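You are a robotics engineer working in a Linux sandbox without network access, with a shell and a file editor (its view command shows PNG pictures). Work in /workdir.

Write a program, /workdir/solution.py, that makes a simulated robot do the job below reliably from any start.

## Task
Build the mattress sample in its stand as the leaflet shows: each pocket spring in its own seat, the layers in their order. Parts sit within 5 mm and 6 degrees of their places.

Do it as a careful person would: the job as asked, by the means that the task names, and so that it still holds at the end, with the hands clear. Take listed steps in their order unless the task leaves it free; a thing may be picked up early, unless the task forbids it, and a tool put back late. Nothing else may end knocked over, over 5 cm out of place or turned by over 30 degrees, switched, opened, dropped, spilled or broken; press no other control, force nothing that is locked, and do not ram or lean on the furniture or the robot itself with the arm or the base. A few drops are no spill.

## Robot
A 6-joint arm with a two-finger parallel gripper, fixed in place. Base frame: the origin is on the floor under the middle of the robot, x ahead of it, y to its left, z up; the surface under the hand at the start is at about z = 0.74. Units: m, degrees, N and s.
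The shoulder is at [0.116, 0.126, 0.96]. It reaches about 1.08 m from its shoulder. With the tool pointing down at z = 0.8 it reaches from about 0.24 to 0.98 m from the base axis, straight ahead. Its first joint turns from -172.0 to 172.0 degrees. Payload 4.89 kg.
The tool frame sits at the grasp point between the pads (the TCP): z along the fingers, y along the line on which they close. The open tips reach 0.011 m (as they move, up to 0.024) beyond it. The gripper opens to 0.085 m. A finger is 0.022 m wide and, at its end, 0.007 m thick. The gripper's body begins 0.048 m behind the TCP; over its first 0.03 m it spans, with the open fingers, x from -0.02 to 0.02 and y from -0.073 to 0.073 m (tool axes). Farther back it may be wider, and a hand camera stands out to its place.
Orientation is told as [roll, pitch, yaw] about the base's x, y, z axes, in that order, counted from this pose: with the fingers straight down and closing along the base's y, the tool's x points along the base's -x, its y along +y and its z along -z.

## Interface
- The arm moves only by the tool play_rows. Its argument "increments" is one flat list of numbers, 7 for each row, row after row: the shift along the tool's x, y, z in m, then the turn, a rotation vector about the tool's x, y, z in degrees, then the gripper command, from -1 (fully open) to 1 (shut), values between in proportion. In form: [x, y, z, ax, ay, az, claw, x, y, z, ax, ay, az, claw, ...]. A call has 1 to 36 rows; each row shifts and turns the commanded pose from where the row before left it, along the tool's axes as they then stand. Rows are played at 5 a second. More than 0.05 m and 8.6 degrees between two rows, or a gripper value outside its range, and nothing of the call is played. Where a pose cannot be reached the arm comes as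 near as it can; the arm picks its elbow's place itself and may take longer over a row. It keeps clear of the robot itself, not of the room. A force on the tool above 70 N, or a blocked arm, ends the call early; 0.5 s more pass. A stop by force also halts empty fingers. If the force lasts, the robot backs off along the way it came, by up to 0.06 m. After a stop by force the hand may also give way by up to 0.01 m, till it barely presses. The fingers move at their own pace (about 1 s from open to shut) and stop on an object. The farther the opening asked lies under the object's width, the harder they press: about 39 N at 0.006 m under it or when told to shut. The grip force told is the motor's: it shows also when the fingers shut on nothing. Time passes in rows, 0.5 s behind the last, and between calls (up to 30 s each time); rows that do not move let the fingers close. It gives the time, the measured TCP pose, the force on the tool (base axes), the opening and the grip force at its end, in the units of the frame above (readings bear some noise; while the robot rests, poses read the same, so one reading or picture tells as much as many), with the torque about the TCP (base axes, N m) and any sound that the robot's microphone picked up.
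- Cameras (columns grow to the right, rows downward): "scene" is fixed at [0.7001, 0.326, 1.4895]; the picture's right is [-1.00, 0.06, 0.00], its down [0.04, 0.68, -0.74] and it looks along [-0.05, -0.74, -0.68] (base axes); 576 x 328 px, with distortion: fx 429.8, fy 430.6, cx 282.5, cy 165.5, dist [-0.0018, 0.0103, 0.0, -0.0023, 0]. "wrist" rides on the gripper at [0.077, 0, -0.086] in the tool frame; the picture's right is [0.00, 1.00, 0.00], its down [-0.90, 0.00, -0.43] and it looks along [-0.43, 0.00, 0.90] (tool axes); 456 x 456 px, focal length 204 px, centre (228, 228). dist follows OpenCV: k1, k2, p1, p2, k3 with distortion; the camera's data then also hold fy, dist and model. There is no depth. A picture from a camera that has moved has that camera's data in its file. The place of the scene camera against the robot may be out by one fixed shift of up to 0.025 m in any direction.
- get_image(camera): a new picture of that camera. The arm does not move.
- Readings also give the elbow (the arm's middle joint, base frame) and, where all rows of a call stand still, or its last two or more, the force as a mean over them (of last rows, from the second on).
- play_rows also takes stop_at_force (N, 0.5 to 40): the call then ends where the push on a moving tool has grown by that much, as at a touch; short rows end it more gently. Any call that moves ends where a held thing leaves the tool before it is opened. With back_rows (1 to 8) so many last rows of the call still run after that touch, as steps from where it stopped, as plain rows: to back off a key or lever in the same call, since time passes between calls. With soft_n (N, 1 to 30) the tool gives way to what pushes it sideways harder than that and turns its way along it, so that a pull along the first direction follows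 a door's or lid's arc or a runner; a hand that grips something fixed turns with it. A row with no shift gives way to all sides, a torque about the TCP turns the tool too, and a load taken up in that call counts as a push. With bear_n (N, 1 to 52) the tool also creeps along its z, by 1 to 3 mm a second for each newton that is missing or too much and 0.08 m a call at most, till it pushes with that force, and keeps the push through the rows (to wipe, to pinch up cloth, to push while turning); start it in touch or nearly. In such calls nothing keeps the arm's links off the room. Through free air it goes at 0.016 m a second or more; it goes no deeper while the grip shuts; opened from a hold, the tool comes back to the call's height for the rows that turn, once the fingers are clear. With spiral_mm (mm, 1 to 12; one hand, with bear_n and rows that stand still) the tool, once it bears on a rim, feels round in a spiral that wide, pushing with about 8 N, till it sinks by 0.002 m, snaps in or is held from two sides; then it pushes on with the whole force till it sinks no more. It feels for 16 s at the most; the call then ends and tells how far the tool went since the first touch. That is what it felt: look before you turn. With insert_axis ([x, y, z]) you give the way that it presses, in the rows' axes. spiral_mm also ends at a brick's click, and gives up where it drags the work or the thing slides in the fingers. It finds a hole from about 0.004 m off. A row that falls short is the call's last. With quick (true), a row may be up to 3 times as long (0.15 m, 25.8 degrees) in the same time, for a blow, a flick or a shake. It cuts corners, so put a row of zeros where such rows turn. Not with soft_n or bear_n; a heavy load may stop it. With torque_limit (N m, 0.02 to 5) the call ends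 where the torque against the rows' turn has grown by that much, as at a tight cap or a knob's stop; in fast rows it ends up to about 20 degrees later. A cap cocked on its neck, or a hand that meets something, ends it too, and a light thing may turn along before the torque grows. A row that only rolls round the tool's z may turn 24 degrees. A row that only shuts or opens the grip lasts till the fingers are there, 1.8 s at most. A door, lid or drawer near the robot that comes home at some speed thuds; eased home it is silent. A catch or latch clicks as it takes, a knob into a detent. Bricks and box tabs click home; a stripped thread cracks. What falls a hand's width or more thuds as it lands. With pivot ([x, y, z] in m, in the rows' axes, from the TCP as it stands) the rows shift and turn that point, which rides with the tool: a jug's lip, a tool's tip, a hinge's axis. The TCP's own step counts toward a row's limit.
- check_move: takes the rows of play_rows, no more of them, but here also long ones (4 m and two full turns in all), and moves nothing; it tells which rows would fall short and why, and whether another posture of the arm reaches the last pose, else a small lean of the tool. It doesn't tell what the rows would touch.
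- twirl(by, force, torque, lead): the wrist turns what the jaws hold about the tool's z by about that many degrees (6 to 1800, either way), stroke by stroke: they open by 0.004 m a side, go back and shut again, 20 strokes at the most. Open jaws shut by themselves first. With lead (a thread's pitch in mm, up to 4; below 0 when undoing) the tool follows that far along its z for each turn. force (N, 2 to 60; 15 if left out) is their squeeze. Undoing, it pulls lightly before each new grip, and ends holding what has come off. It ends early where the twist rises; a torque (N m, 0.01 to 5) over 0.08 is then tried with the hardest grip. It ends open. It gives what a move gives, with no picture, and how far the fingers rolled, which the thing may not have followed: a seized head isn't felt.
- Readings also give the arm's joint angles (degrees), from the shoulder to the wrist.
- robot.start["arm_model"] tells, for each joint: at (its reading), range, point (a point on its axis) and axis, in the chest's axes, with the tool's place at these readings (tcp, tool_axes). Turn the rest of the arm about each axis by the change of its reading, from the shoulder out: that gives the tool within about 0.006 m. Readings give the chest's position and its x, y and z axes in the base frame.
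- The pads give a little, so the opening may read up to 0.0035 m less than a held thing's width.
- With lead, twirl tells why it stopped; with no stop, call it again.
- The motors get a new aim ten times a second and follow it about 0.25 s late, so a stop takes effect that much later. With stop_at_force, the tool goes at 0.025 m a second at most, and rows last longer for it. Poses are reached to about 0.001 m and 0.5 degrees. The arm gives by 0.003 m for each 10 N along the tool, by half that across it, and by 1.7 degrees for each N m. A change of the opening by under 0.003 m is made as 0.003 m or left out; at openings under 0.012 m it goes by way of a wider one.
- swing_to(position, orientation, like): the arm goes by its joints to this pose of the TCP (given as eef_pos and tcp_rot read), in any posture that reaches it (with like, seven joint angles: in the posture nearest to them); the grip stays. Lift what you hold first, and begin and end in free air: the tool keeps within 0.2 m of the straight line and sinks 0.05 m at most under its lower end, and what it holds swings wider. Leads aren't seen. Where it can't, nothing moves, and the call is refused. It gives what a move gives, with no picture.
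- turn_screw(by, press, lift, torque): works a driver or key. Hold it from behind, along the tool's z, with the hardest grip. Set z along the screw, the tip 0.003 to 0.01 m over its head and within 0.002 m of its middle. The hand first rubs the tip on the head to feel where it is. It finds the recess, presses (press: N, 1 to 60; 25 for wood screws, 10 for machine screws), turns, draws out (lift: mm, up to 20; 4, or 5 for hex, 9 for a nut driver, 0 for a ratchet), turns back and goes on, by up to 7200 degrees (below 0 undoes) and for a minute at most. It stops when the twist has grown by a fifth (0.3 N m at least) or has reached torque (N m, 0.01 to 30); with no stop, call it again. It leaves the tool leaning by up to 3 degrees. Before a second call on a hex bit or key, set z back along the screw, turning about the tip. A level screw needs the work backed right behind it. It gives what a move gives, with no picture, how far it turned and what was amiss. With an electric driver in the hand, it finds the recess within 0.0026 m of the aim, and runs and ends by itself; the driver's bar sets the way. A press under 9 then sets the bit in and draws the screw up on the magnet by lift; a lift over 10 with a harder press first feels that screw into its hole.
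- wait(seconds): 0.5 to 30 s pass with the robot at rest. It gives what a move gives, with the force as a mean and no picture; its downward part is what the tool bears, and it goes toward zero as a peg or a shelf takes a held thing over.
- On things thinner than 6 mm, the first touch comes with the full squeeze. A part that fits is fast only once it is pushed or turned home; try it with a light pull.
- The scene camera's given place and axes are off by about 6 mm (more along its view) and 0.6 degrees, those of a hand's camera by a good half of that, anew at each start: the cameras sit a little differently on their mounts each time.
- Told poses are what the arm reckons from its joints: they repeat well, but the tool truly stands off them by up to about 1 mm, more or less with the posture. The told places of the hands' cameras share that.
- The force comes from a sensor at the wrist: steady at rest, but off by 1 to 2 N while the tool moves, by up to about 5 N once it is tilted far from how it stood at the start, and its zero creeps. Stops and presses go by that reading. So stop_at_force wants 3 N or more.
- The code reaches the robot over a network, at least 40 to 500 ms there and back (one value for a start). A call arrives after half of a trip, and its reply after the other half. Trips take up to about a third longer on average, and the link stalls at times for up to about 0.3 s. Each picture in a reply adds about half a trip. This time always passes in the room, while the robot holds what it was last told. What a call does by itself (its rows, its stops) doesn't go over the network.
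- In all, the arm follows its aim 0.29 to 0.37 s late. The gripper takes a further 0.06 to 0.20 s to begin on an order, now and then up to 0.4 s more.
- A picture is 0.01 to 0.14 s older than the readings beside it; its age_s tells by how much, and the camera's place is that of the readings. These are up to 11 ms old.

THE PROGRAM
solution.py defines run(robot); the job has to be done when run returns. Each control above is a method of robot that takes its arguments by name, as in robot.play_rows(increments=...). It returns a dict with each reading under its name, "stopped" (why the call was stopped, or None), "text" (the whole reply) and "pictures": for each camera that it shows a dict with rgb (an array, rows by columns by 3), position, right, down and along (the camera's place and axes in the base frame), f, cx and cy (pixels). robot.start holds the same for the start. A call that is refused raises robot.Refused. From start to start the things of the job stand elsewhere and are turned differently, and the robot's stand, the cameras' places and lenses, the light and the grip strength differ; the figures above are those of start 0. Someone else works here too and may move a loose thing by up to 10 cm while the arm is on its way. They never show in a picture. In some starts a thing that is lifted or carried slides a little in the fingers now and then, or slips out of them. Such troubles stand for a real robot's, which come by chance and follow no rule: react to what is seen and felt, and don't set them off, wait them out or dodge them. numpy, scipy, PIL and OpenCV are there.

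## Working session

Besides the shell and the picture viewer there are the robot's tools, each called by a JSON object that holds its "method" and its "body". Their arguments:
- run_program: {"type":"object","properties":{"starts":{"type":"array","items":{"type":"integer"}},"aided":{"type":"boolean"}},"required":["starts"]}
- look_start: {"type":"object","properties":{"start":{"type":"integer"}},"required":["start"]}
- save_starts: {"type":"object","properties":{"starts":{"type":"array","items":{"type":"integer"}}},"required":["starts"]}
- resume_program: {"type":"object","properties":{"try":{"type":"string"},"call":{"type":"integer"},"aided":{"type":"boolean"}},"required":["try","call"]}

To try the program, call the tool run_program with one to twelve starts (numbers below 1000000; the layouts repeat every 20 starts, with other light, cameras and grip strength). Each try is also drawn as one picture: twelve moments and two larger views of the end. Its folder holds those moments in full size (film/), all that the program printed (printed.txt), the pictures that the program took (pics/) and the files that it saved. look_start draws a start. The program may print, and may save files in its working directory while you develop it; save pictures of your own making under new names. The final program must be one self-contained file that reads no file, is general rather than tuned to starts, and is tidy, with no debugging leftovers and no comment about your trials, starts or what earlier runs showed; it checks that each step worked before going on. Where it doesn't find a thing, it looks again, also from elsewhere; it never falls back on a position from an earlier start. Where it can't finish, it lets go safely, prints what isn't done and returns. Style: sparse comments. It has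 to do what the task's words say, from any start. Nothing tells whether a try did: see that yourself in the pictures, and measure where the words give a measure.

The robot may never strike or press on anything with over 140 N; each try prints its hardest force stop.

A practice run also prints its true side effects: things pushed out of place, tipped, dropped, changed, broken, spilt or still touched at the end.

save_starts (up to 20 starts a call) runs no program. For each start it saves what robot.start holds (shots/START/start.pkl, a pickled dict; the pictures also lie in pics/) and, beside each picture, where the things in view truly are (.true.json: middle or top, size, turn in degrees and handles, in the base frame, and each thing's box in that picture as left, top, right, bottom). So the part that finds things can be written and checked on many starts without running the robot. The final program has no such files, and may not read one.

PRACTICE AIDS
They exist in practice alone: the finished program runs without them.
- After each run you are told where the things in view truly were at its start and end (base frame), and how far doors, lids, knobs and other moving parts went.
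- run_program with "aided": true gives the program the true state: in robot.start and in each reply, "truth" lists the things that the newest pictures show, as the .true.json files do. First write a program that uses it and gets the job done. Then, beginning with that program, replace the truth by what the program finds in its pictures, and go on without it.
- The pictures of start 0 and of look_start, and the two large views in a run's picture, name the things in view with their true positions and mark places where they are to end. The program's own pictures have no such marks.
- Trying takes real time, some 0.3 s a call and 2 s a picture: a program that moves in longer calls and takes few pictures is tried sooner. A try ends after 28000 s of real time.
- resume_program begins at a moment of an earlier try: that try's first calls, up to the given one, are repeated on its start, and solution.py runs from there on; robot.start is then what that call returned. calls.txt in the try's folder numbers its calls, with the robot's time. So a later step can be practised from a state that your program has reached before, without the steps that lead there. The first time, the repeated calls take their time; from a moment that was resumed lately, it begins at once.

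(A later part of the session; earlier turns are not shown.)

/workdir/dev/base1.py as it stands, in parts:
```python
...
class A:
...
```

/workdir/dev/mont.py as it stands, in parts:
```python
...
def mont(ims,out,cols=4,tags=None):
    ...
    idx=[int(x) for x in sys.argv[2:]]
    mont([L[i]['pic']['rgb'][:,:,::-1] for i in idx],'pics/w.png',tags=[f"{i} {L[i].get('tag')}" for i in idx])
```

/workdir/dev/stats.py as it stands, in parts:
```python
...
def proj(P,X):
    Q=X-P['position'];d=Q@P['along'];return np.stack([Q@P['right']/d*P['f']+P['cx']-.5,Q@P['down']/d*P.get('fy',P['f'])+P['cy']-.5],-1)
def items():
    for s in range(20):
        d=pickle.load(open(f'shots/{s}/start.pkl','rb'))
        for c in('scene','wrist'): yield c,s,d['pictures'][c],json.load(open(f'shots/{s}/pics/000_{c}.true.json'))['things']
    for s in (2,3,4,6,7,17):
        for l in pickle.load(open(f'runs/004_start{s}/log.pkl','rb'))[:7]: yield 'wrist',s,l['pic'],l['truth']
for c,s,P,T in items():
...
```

```bash
mkdir -p /workdir/src; cd /workdir; cat > src/a_shapes.py <<'EOF'
"""Builds the mattress sample: base foam, four pocket springs, felt, latex, quilted top.

Poses are 4x4 matrices in the base frame. Things are found by colour, measured by
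fitting their outlines to wrist pictures, and moved along collision-checked paths.
"""
from itertools import product

import cv2
import numpy as np
from scipy.spatial.transform import Rotation

TABLE = 0.74
BOARD = 0.022
RIM = 0.187
SEATS = (-0.081, -0.027, 0.027, 0.081)
SEAT_DEPTH = 0.006
OPEN = 0.085
DOWN = np.diag([-1.0, 1.0, -1.0, 1.0])
STEP, HOLE, SEAM = range(3)


# ---------------------------------------------------------------- geometry

def pose(xyz=(0, 0, 0), yaw=0.0, pitch=0.0, roll=0.0):
    T = np.eye(4)
    T[:3, :3] = Rotation.from_euler("xyz", [roll, pitch, yaw], degrees=True).as_matrix()
    T[:3, 3] = xyz
    return T


def inverse(T):
    return np.linalg.inv(T)


def apply(T, points):
    return points @ np.swapaxes(T[..., :3, :3], -1, -2) + T[..., None, :3, 3]


def shifted(T, by):
    T = T.copy()
    T[..., :3, 3] += by
    return T


def from_twist(twist):
    T = np.eye(4)
    T[:3, :3] = Rotation.from_rotvec(twist[3:]).as_matrix()
    T[:3, 3] = twist[:3]
    return T


def to_twist(T):
    return np.r_[T[:3, 3], Rotation.from_matrix(T[:3, :3]).as_rotvec()]


def unit(v):
    return v / np.maximum(np.linalg.norm(v, axis=-1, keepdims=True), 1e-9)


def wrap(angle):
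    return (angle + 180) % 360 - 180


def heading(T):
    return np.degrees(np.arctan2(T[1, 0], T[0, 0]))


def tilt(T):
    return np.degrees(np.arccos(np.clip(T[2, 2], -1, 1)))


def apart(A, B):
    return np.linalg.norm(A[:3, 3] - B[:3, 3])


def grid(*axes):
    return np.stack(np.meshgrid(*axes, indexing="ij"), -1).reshape(-1, len(axes))


def ring(radius, z, count, x=0.0, y=0.0):
    a = np.arange(count) * 2 * np.pi / count
    return np.c_[x + radius * np.cos(a), y + radius * np.sin(a), np.full(count, z)]


def ramp(v, low, high):
    return np.clip((v - low) / (high - low), 0, 1)


class Solid:
    """A box whose upright edges may be rounded."""

    def __init__(self, T, half, rounding=0.0):
        self.T, self.half, self.rounding = T, np.asarray(half, float), rounding

    @classmethod
    def between(cls, a, b, rounding=0.0):
        a, b = np.array(a), np.array(b)
        return cls(pose((a + b) / 2), np.abs(b - a) / 2, rounding)

    def moved(self, T):
        return Solid(T @ self.T, self.half, self.rounding)

    def distance(self, points):
        q = np.abs((points - self.T[:3, 3]) @ self.T[:3, :3]) - self.half
        x, y, z = q[..., 0] + self.rounding, q[..., 1] + self.rounding, q[..., 2]
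        plan = np.hypot(np.maximum(x, 0), np.maximum(y, 0)) + np.minimum(np.maximum(x, y), 0) - self.rounding
        return np.hypot(np.maximum(plan, 0), np.maximum(z, 0)) + np.minimum(np.maximum(plan, z), 0)

    def depth(self, eye, rays):
        """Where rays from the eye enter the solid; infinite where they miss."""
        origin = (eye - self.T[:3, 3]) @ self.T[:3, :3]
        along = rays @ self.T[:3, :3] + 1e-9
        half = self.half - [0.1 * self.rounding, 0.1 * self.rounding, 0]
        a, b = (-half - origin) / along, (half - origin) / along
        enter, leave = np.minimum(a, b).max(-1), np.maximum(a, b).min(-1)
        return np.where((enter < leave) & (leave > 0), enter, np.inf)

    def surface(self, step):
        axes = [np.linspace(-h, h, max(2, int(np.ceil(2 * h / step)) + 1)) for h in self.half]
        points = grid(*axes)
        points = points[(np.abs(points) > self.half - 1e-6).any(1)]
        if self.rounding:
            core = self.half[:2] - self.rounding
            centre = np.clip(points[:, :2], -core, core)
            out = points[:, :2] - centre
            points[:, :2] = centre + unit(out) * np.minimum(np.linalg.norm(out, axis=1), self.rounding)[:, None]
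        return apply(self.T, points)


# ---------------------------------------------------------------- shapes

def edge(a, b, faces, kind=STEP, step=0.007):
    """Samples of a straight edge: point, tangent, the two face normals, kind."""
    a, b = np.array(a, float), np.array(b, float)
    count = max(2, round(np.linalg.norm(b - a) / step))
    points = a + (np.arange(count)[:, None] + 0.5) / count * (b - a)
    return np.c_[points, np.tile(np.r_[unit(b - a), faces[0], faces[1], kind], (count, 1))]


def box_edges(half, centre=(0, 0, 0)):
    axes, rows = np.eye(3), []
    for k, s, t in product(range(3), (-1, 1), (-1, 1)):
        u, v = s * axes[(k + 1) % 3], t * axes[(k + 2) % 3]
        rows.append(edge(centre + (u + v - axes[k]) * half, centre + (u + v + axes[k]) * half, (u, v)))
    return np.vstack(rows)


def hole(x, y, z, radius, count):
    out = ring(1.0, 0.0, count)
    return np.c_[out * radius + [x, y, z], np.cross([0, 0, 1], out), np.tile([0, 0, 1, 0, 0, 1, HOLE], (count, 1))]


class Faceted:
    def __init__(self, edges, solids):
        self.edges, self.solids = edges, solids

    def outline(self, view, T):
        """Visible edge samples in the shape's frame: points, tangents, kinds."""
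        e = self.edges
        sight = unit(apply(inverse(T), view.eye[None]) - e[:, :3])
        seen = np.maximum((sight * e[:, 6:9]).sum(1), (sight * e[:, 9:12]).sum(1)) > 0.05
        return e[seen, :3], e[seen, 3:6], e[seen, 12].astype(int)


class Layer(Faceted):
    round = False
    width = 0.056

    def __init__(self, name, colour, height, marks=(), puff=0.0, one_sided=False):
        self.name, self.colour, self.height, self.one_sided = name, colour, height, one_sided
        half = np.array([0.128, self.width / 2, height / 2])
        edges = box_edges(half - [0, 0, puff / 2], np.array([0, 0, -puff / 2]))
        super().__init__(np.vstack([edges, *marks]), [Solid(pose(), half)])
        self.hull = self.solids[0].surface(0.02)
        self.inside = grid(np.linspace(-0.118, 0.118, 9), (-0.019, 0.019), (height / 2 - 0.004,))
        self.around = np.r_[grid(np.linspace(-0.11, 0.11, 5), (-0.043, 0.043), (0,)), grid((-0.143, 0.143), (-0.015, 0.015), (0,))]


class Spring:
    round = True
    one_sided = False
    width = 0.051
    height = 0.1

    def __init__(self, colour):
        self.name, self.colour = colour + " spring", colour
        self.solids = [Solid(pose(), (0.0255, 0.0255, 0.05), 0.0255)]
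        levels = np.linspace(-0.0485, 0.0485, 9)
        profile = [(0.0251 - 0.0042 * (z / 0.05) ** 2, z) for z in levels] + [(0.0195, -0.05), (0.0195, 0.05)]
        self.skin = np.vstack([ring(r, z, 48) for r, z in profile])
        self.hull = self.skin[::4]
        self.inside = np.vstack([ring(0.014, z, 4) for z in (-0.038, -0.012, 0.015)] + [ring(0.014, 0.045, 6)])
        self.around = np.vstack([ring(0.036, z, 7) for z in (-0.02, 0.045)])

    def outline(self, view, T):
        """The silhouette, sampled evenly in the picture."""
        uv = view.project(apply(T, self.skin))[0].astype(np.float32)
        order = cv2.convexHull(uv, returnPoints=False)[:, 0]
        order = np.r_[order, order[0]]
        run = np.r_[0, np.cumsum(np.linalg.norm(np.diff(uv[order], axis=0), axis=1))]
        at = np.linspace(0, run[-1], 64, endpoint=False)
        points = np.stack([np.interp(at, run, c) for c in self.skin[order].T], 1)
        return points, unit(np.roll(points, -1, 0) - np.roll(points, 1, 0)), np.full(len(points), STEP)


def stand_shape():
    half = np.array([0.155, 0.055, BOARD / 2])
    edges = [box_edges(half, np.array([0, 0, BOARD / 2]))]
    edges[0] = edges[0][edges[0][:, 2] > BOARD - 1e-6]
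    solids = [Solid(pose((0, 0, BOARD / 2)), half)]
    for s in (-1, 1):
        solids.append(Solid.between((s * 0.1305, -0.033, BOARD), (s * 0.1335, 0.033, RIM)))
        solids.append(Solid.between((s * 0.1335, -0.033, RIM - 0.008), (s * 0.136, 0.033, RIM)))
        solids += [Solid.between((s * 0.121, t * 0.03, BOARD), (s * 0.133, t * 0.033, RIM)) for t in (-1, 1)]
    shape = Faceted(np.vstack(edges), solids)
    shape.colour = "wood"
    shape.inside = np.r_[grid(np.linspace(-0.14, 0.14, 9), (-0.043, 0.043), (BOARD,)), grid((-0.06, 0, 0.06), (0,), (BOARD,))]
    shape.around = np.r_[grid(np.linspace(-0.13, 0.13, 5), (-0.08, 0.08), (BOARD,)), grid((-0.18, 0.18), (-0.03, 0.03), (BOARD,))]
    return shape


def leaflet_shape():
    """The sheet leans back from the middle of its lower edge, the origin."""
    length, lean = 0.297, pose(roll=-28)
    front = lean[:3, :3] @ [0, -1, 0]
    corners = apply(lean, np.array([[-0.21, 0, 0], [0.21, 0, 0], [0.21, 0, length], [-0.21, 0, length]]))
    edges = [edge(corners[i - 1], corners[i], (front, front), step=0.015) for i in range(4)]
    return Faceted(np.vstack(edges), [Solid.between((-0.21, 0, 0), (0.21, 0.09, length)).moved(lean)])


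UP = ([0, 0, 1], [0, 0, 1])
FOAM = Layer("base foam", "slate", 0.024, [hole(x, 0, 0.012, 0.0237, 16) for x in SEATS], one_sided=True)
FELT = Layer("felt pad", "green", 0.016)
LATEX = Layer("latex layer", "yellow", 0.024)
QUILT = Layer("quilted top", "white", 0.026, puff=0.003, one_sided=True, marks=[
    edge((x - 0.036, -s * 0.0236, 0.01), (x + 0.036, s * 0.0236, 0.01), UP, SEAM, 0.012)
    for x in (-0.0853, 0, 0.0853) for s in (-1, 1)])
BLUE, WHITE = Spring("blue"), Spring("white")
STAND, LEAFLET = stand_shape(), leaflet_shape()


def hand_solids(opening):
    """The gripper, its camera and the last arm link in the tool frame."""
    y = opening / 2
    out = 0.0572 * np.cos(np.arcsin((y - 0.005) / 0.0572)) - 0.0432
    knuckle = max(0.0665, 0.0305 + y)
    solids = [Solid.between((-0.02, -0.036, -0.08), (0.02, 0.036, -0.06)),
              Solid.between((-0.039, -0.039, -0.29), (0.039, 0.039, -0.078), 0.039),
              Solid.between((-0.055, -0.019, -0.112), (-0.03, 0.019, -0.077)),
              Solid.between((0.035, -0.008, -0.128), (0.08, 0.008, -0.102)),
              Solid.between((0.066, -0.015, -0.118), (0.101, 0.015, -0.087))]
    for s in (-1, 1):
        solids += [Solid.between((-0.011, s * y, -0.028 + out), (0.011, s * (y + 0.0075), 0.011 + out)),
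                   Solid.between((-0.014, s * (y + 0.001), -0.04 + out), (0.014, s * (y + 0.016), -0.025 + out)),
                   Solid.between((-0.02, s * (y - 0.004), -0.06), (0.02, s * (y + 0.02), -0.031 + out)),
                   Solid.between((-0.014, s * y, -0.06), (0.014, s * (y + 0.031), -0.033 + out)),
                   Solid.between((-0.02, s * 0.02, -0.095), (0.02, s * knuckle, -0.053))]
    return solids
EOF
cat > src/b_vision.py <<'EOF'


# ---------------------------------------------------------------- vision

class View:
    COARSE = 3

    def __init__(self, picture, tool=None, opening=OPEN, mount=None):
        self.rgb = cv2.GaussianBlur(np.asarray(picture["rgb"], np.float32), (0, 0), 0.6)
        self.told = pose(picture["position"])
        axes = np.c_[picture["right"], picture["down"], picture["along"]]
        self.told[:3, :3] = Rotation.from_matrix(axes).as_matrix()
        self.focal = np.array([picture["f"], picture.get("fy", picture["f"])])
        self.centre = np.array([picture["cx"], picture["cy"]]) - 0.5
        self.size = np.array(self.rgb.shape[1::-1])
        self.radial = picture.get("dist", (0, 0))[:2]
        self.tool = tool
        self.hand = [] if tool is None else [s.moved(tool) for s in hand_solids(opening)]
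        self.grey = np.median(self.rgb.reshape(-1, 3), 0)
        self.set_mount(np.eye(4) if mount is None else mount)
        self.hide([])

    def set_mount(self, mount):
        self.camera = self.told @ mount
        self.eye = self.camera[:3, 3]

    def project(self, points):
        q = (points - self.eye) @ self.camera[:3, :3]
        xy = q[..., :2] / np.maximum(q[..., 2:], 0.01)
        if any(self.radial):
            r2 = np.minimum((xy ** 2).sum(-1, keepdims=True), 1)
            xy = xy * (1 + self.radial[0] * r2 + self.radial[1] * r2 ** 2)
        return xy * self.focal + self.centre, q[..., 2]

    def hide(self, solids):
        """Notes how far the camera sees before the hand or these solids block it."""
        u, v = np.meshgrid(*[np.arange(0, n, self.COARSE) + 1.0 for n in self.size])
        rays = np.dstack([(np.dstack([u, v]) - self.centre) / self.focal, np.ones_like(u)]) @ self.camera[:3, :3].T
        reach = np.full(u.shape, np.inf)
        for solid in self.hand + solids:
            if solid.distance(self.eye) > 0.012:
                reach = np.minimum(reach, solid.depth(self.eye, rays))
        self.reach = cv2.erode(np.minimum(reach, 9).astype(np.float32), np.ones((3, 3), np.uint8))

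    def sight(self, points):
        """The pixels of points, and whether each is in the open."""
        uv, depth = self.project(points)
        pixel = np.clip(np.rint(uv), 0, self.size - 1).astype(int)
        u, v = pixel[..., 0], pixel[..., 1]
        framed = ((uv > 3) & (uv < self.size - 4)).all(-1) & (depth > 0.02)
        return u, v, framed & (depth < self.reach[v // self.COARSE, u // self.COARSE] + 0.012)

    def balance(self, table_points):
        u, v, seen = self.sight(table_points)
        if seen.sum() > 20:
            self.grey = np.median(self.rgb[v[seen], u[seen]], 0)

    def likeness(self, colour):
        """How well each pixel, taken against the table's grey, fits the colour."""
        rgb = np.log((cv2.GaussianBlur(self.rgb, (0, 0), 1.0) + 4) / (self.grey + 4))
        light, red, blue = rgb.mean(2), rgb[..., 0] - rgb[..., 1], rgb[..., 2] - rgb[..., 1]
        if colour == "blue":
            return ramp(blue - red, 0.25, 0.42)
        if colour == "green":
            return ramp(-red, 0.06, 0.14) * ramp(-blue, 0.02, 0.09)
        if colour == "yellow":
            return ramp(-blue - 2 * np.maximum(red, 0), 0.12, 0.28) * ramp(light, -0.9, -0.6) * ramp(red, -0.12, -0.06)
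        if colour == "wood":
            return ramp(red, 0.08, 0.18) * ramp(red - blue, 0.2, 0.4) * ramp(red + 0.4 * blue, -0.05, 0.05)
        if colour == "slate":
            return ramp(-light, 0.12, 0.3) * ramp(blue, -0.01, 0.05) * ramp(red - blue, -0.35, -0.25)
        bright = min(0.3, 0.9 * np.log(255 / self.grey.mean()))
        return ramp(light, 0.05 * bright, bright) * ramp(-np.hypot(red, blue), -0.16, -0.08)

    def find_edges(self, points, tangents, kinds, span):
        """Offsets across an outline to the edges that the picture shows, with their strength."""
        uv = self.project(points)[0]
        along = unit(self.project(points + 0.0005 * tangents)[0] - uv)
        across = np.c_[-along[:, 1], along[:, 0]]
        steps = np.arange(-span - 1.5, span + 1.6, 0.5)
        line = uv[:, None] + steps[:, None] * across[:, None]
        profile = sum(cv2.remap(self.rgb, (line + k * along[:, None]).astype(np.float32), None, cv2.INTER_LINEAR,
                                borderMode=cv2.BORDER_REPLICATE) for k in (-1.5, 0, 1.5)) / 3
        level = profile.mean((1, 2))[:, None] + 40
        slope = profile[:, 3:-1] - profile[:, 1:-3]
        grey = profile.mean(2)
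        responses = (np.sqrt((slope ** 2).mean(2)), slope.mean(2), (grey[:, 4:] + grey[:, :-4]) / 2 - grey[:, 2:-2])
        response = np.maximum(np.choose(kinds[:, None], responses), 0) / level
        left, mid, right = response[:, :-2], response[:, 1:-1], response[:, 2:]
        strength = ramp(mid, 0.005, 1) ** 0.5 * ((mid >= left) & (mid > right))
        offsets = steps[3:-3] + 0.25 * (left - right) / np.minimum(left - 2 * mid + right, -1e-9)
        best = np.arange(len(uv)), (strength * np.exp(-(steps[3:-3] / span) ** 2)).argmax(1)
        return across, np.clip(offsets[best], -span, span), ramp(mid[best], 0.008, 0.035) * (strength[best] > 0)


def edge_terms(shape, T, view, span):
    """Per outline sample: offset in pixels, weight, and derivatives by the shape's and the camera's pose."""
    local, tangents, kinds = shape.outline(view, T)
    seen = view.sight(apply(T, local))[2]
    if seen.sum() < 4:
        return np.zeros(0), np.zeros(0), np.zeros((0, 12)), len(local)
    local, points = local[seen], apply(T, local[seen])
    across, offset, weight = view.find_edges(points, tangents[seen] @ T[:3, :3].T, kinds[seen], span)
    q = (points - view.eye) @ view.camera[:3, :3]
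    g = np.c_[across * view.focal, -(across * view.focal * q[:, :2]).sum(1) / q[:, 2]] / q[:, 2:]
    own = g @ view.camera[:3, :3].T @ T[:3, :3]
    return offset, weight, np.c_[own, np.cross(local, own), -g, -np.cross(q, g)], len(seen)


def robust_step(offset, weight, J, prior, drift, scale):
    step = np.zeros(len(prior))
    for _ in range(4):
        w = weight / (1 + ((offset - J @ step) / scale) ** 2) ** 2
        step = np.linalg.solve((J.T * w) @ J + np.diag(prior), J.T @ (w * offset) - prior * drift)
    return step


def prior_of(spread):
    return 1 / np.r_[spread[:3], np.radians(spread[3:])] ** 2


def fit(shape, guess, views, spread, spans=(6, 4, 3, 2, 2)):
    """Refines a pose. spread: how far it may be off along (m) and about (degrees) its own axes."""
    T = guess
    for span in spans:
        offset, weight, J = (np.concatenate(c) for c in list(zip(*[edge_terms(shape, T, v, span) for v in views]))[:3])
        step = robust_step(offset, weight, J[:, :6], prior_of(spread), to_twist(inverse(guess) @ T), 0.3 + 0.5 * span)
        T = T @ from_twist(step)
    return T


def support(shape, T, views):
    """The share of the visible outline that lies on edges; low where little of it shows."""
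    terms = [edge_terms(shape, T, v, 2) for v in views]
    agree = sum((w * np.exp(-(d / 1.2) ** 2)).sum() for d, w, _, _ in terms)
    return agree / max(sum(len(t[0]) for t in terms), 0.35 * max(t[3] for t in terms), 1)


def calibrate(T, views):
    """Fits the stand and the wrist camera's seat on its mount together."""
    mount = np.eye(4)
    prior = np.r_[prior_of((0.05, 0.05, 0.0003, 0.02, 0.02, 10)), prior_of((0.003, 0.003, 0.003, 0.3, 0.3, 0.3))]
    guess = T
    for span in (8, 6, 4, 3, 2, 2, 2):
        offset, weight, J = (np.concatenate(c) for c in list(zip(*[edge_terms(STAND, T, v, span) for v in views]))[:3])
        drift = np.r_[to_twist(inverse(guess) @ T), to_twist(mount)]
        step = robust_step(offset, weight, J, prior, drift, 0.3 + 0.5 * span)
        T, mount = T @ from_twist(step[:6]), mount @ from_twist(step[6:])
        for view in views:
            view.set_mount(mount)
    return T, mount


def coloured(points, views, maps):
    """Mean likeness of each row of points over the views that show them, and how many do."""
    total = count = 0
    for view, likeness in zip(views, maps):
        u, v, seen = view.sight(points)
        total, count = total + (likeness[v, u] * seen).sum(-1), count + seen.sum(-1)
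    return total / np.maximum(count, 1), count / points.shape[-2]


def propose(shape, views, centres, turns, count):
    """The poses, out of all centres and turns, that the colours fit best."""
    maps = [v.likeness(shape.colour) for v in views]
    core = shape.inside.mean(0) + np.r_[np.zeros((1, 3)), ring(0.012, 0, 4)]
    share, shown = coloured(centres[:, None] + core, views, maps)
    centres = centres[(share > 0.55) & (shown > 0.5)]
    centres = centres[np.random.default_rng(0).permutation(len(centres))[:150000 // len(turns)]]
    poses = np.repeat(turns[None], len(centres), 0)
    poses[..., :3, 3] = centres[:, None]
    poses = poses.reshape(-1, 4, 4)
    poses = poses[np.argsort(-coloured(apply(poses, shape.inside[::3]), views, maps)[0], kind="stable")[:20000]]
    share, shown = coloured(apply(poses, shape.inside), views, maps)
    merit = (share - 0.6 * coloured(apply(poses, shape.around), views, maps)[0]) * np.minimum(shown / 0.7, 1)
    marks = apply(poses, shape.inside[[0, -1]])
    chosen = []
    while len(chosen) < count and len(merit) and merit.max() > 0.2:
        i = merit.argmax()
        chosen.append(poses[i])
        merit[np.linalg.norm(marks - marks[i], axis=2).max(1) < 0.016] = 0
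    return chosen, maps


def rate(shape, T, views, maps):
    return support(shape, T, views) * ramp(coloured(apply(T, shape.inside), views, maps)[0], 0.15, 0.6)


def search(shape, views, centres, turns, spread, count=12):
    """Ratings and poses of what the views show of this shape, best first."""
    guesses, maps = propose(shape, views, centres, turns, count)
    fitted = [fit(shape, T, views, spread) for T in guesses]
    found = []
    for rating, T in sorted(((rate(shape, T, views, maps), T) for T in fitted), key=lambda c: -c[0]):
        if all(apart(T, other) > 0.035 for _, other in found):
            found.append((rating, T))
    return found
EOF
cat > dev/lib.py <<'EOF'
import glob,pickle,json,sys,time
exec(''.join(open(f).read() for f in sorted(glob.glob('/workdir/src/[a-y]_*.py'))))
sys.path.insert(0,'/workdir')
from dev.mont import mont
np.set_printoptions(precision=2,suppress=True,linewidth=200)
def tool_of(l): return pose(l['p'],l['rot'][2],l['rot'][1],l['rot'][0])@DOWN
def view_of(l,mount=None): return View(l['pic'],tool_of(l) if l['cam']=='wrist' else None,l['width'],mount if l['cam']=='wrist' else None)
def draw(v,items=(),f=1,mask=True):
    im=np.clip(v.rgb[:,:,::-1],0,255).astype('u1').copy()
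    if mask:
        m=cv2.resize((v.reach<8).astype('u1'),None,fx=3,fy=3,interpolation=cv2.INTER_NEAREST)[:im.shape[0],:im.shape[1]]
        im[cv2.morphologyEx(m,cv2.MORPH_GRADIENT,np.ones((2,2),'u1'))>0]=(255,0,255)
    im=cv2.resize(im,None,fx=f,fy=f,interpolation=cv2.INTER_CUBIC)
    for s,T in items:
        p=apply(T,s.outline(v,T)[0]);uv=v.project(p)[0];seen=v.sight(p)[2]
        for q,o in zip(uv,seen):
            if np.abs(q).max()<2000: cv2.circle(im,tuple(int(x) for x in np.rint(((q+.5)*f-.5)*16)),14,(0,0,255) if o else (255,255,0),-1,cv2.LINE_AA,4)
    return im
def true_pose(t):
    c=list(t['centre'])
    if 'stand' in t['name']:c[2]=.74
    return pose(c,t['yaw'])
EOF
cat > dev/t_cal.py <<'EOF'
from dev.lib import *
ims=[]
for s in (2,3,4,6,7,17):
    L=pickle.load(open(f'runs/004_start{s}/log.pkl','rb'))[:6]
    S=true_pose([t for t in L[4]['truth'] if 'stand' in t['name']][0])
    for mode in (0,1):
        V=[view_of(l) for l in L]
        for v in V:
            if mode:
                v.told=v.tool@pose((.077,0,-.086))@pose(pitch=-25.5)@pose(yaw=90);v.set_mount(np.eye(4))
            v.hide([x.moved(S) for x in STAND.solids[1:]])
        T,M=calibrate(S,V)
        d=to_twist(inverse(S)@T);m=to_twist(M)
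        r=[edge_terms(STAND,T,v,2) for v in V]
        per=np.array([to_twist(inverse(T)@fit(STAND,T,[v],(.01,.01,.0001,.01,.01,3)))[:2]*1000 for v in V])
        print(s,mode,d[:3]*1000,np.degrees(d[5]).round(2),'mount',m[:3]*1000,np.degrees(m[3:]),'rms',np.array([np.median(abs(x[0])) for x in r]),'per',per.std(0), round(support(STAND,T,V),2))
    if s in(3,7): ims+=[draw(v,[(STAND,T)]) for v in V[1:5]]
mont(ims,'pics/w.png')
EOF
python3 -m dev.t_cal
```

```text
2 0 [ 0.68 -0.1  -0.02] -0.03 mount [-1.06 -0.82 -2.4 ] [0.21 0.26 0.2 ] rms [0.13 0.24 0.23 0.14 0.08 0.13] per [1.78 0.07] 0.94
2 1 [-0.15  0.63 -0.02] -0.11 mount [-0.81 -1.06 -2.51] [0.13 0.2  0.21] rms [0.12 0.27 0.28 0.16 0.09 0.12] per [1.48 0.06] 0.94
3 0 [ 1.01 -0.32 -0.02] -0.02 mount [ 0.91  0.9  -1.63] [ 0.02  0.3  -0.23] rms [0.15 0.28 0.27 0.12 0.16 0.13] per [1.62 0.09] 0.94
3 1 [ 0.49  0.11 -0.01] -0.06 mount [ 1.22  0.38 -1.45] [-0.13  0.29 -0.17] rms [0.19 0.19 0.27 0.11 0.17 0.13] per [1.05 0.04] 0.94
4 0 [ 1.21  0.57 -0.  ] 0.03 mount [-2.43 -1.93 -1.38] [ 0.04 -0.03  0.05] rms [0.32 0.17 0.33 0.11 0.21 0.16] per [0.66 0.18] 0.91
4 1 [-0.09 -0.01  0.  ] -0.02 mount [-2.04 -2.69 -1.09] [-0.06 -0.08  0.1 ] rms [0.38 0.28 0.4  0.1  0.1  0.13] per [0.64 0.25] 0.9
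6 0 [0.93 0.96 0.02] 0.01 mount [0.27 2.21 2.78] [0.43 0.11 0.34] rms [0.33 0.27 0.18 0.14 0.15 0.14] per [1.62 0.1 ] 0.95
6 1 [-0.96  0.19  0.01] -0.03 mount [-0.22  3.24  3.02] [0.59 0.12 0.41] rms [0.21 0.23 0.19 0.14 0.15 0.16] per [1.52 0.09] 0.93
7 0 [-0.96 -0.4   0.05] 0.11 mount [-1.85  0.85  6.3 ] [ 0.34 -0.19 -0.03] rms [0.23 0.33 0.14 0.14 0.18 0.11] per [1.7  0.09] 0.93
7 1 [-1.86  0.12  0.05] 0.15 mount [-1.94 -0.37  5.89] [ 0.13 -0.16  0.04] rms [0.15 0.26 0.25 0.15 0.17 0.1 ] per [1.2  0.12] 0.92
17 0 [-1.39 -0.72 -0.02] -0.03 mount [-2.99  3.55 -0.29] [ 0.03 -0.27 -0.2 ] rms [0.09 0.13 0.1  0.13 0.23 0.12] per [1.54 0.07] 0.94
17 1 [-1.38 -1.01 -0.01] -0.02 mount [-4.2   3.09 -0.02] [-0.03 -0.1  -0.23] rms [0.1  0.24 0.27 0.14 0.27 0.15] per [1.2  0.16] 0.94
```

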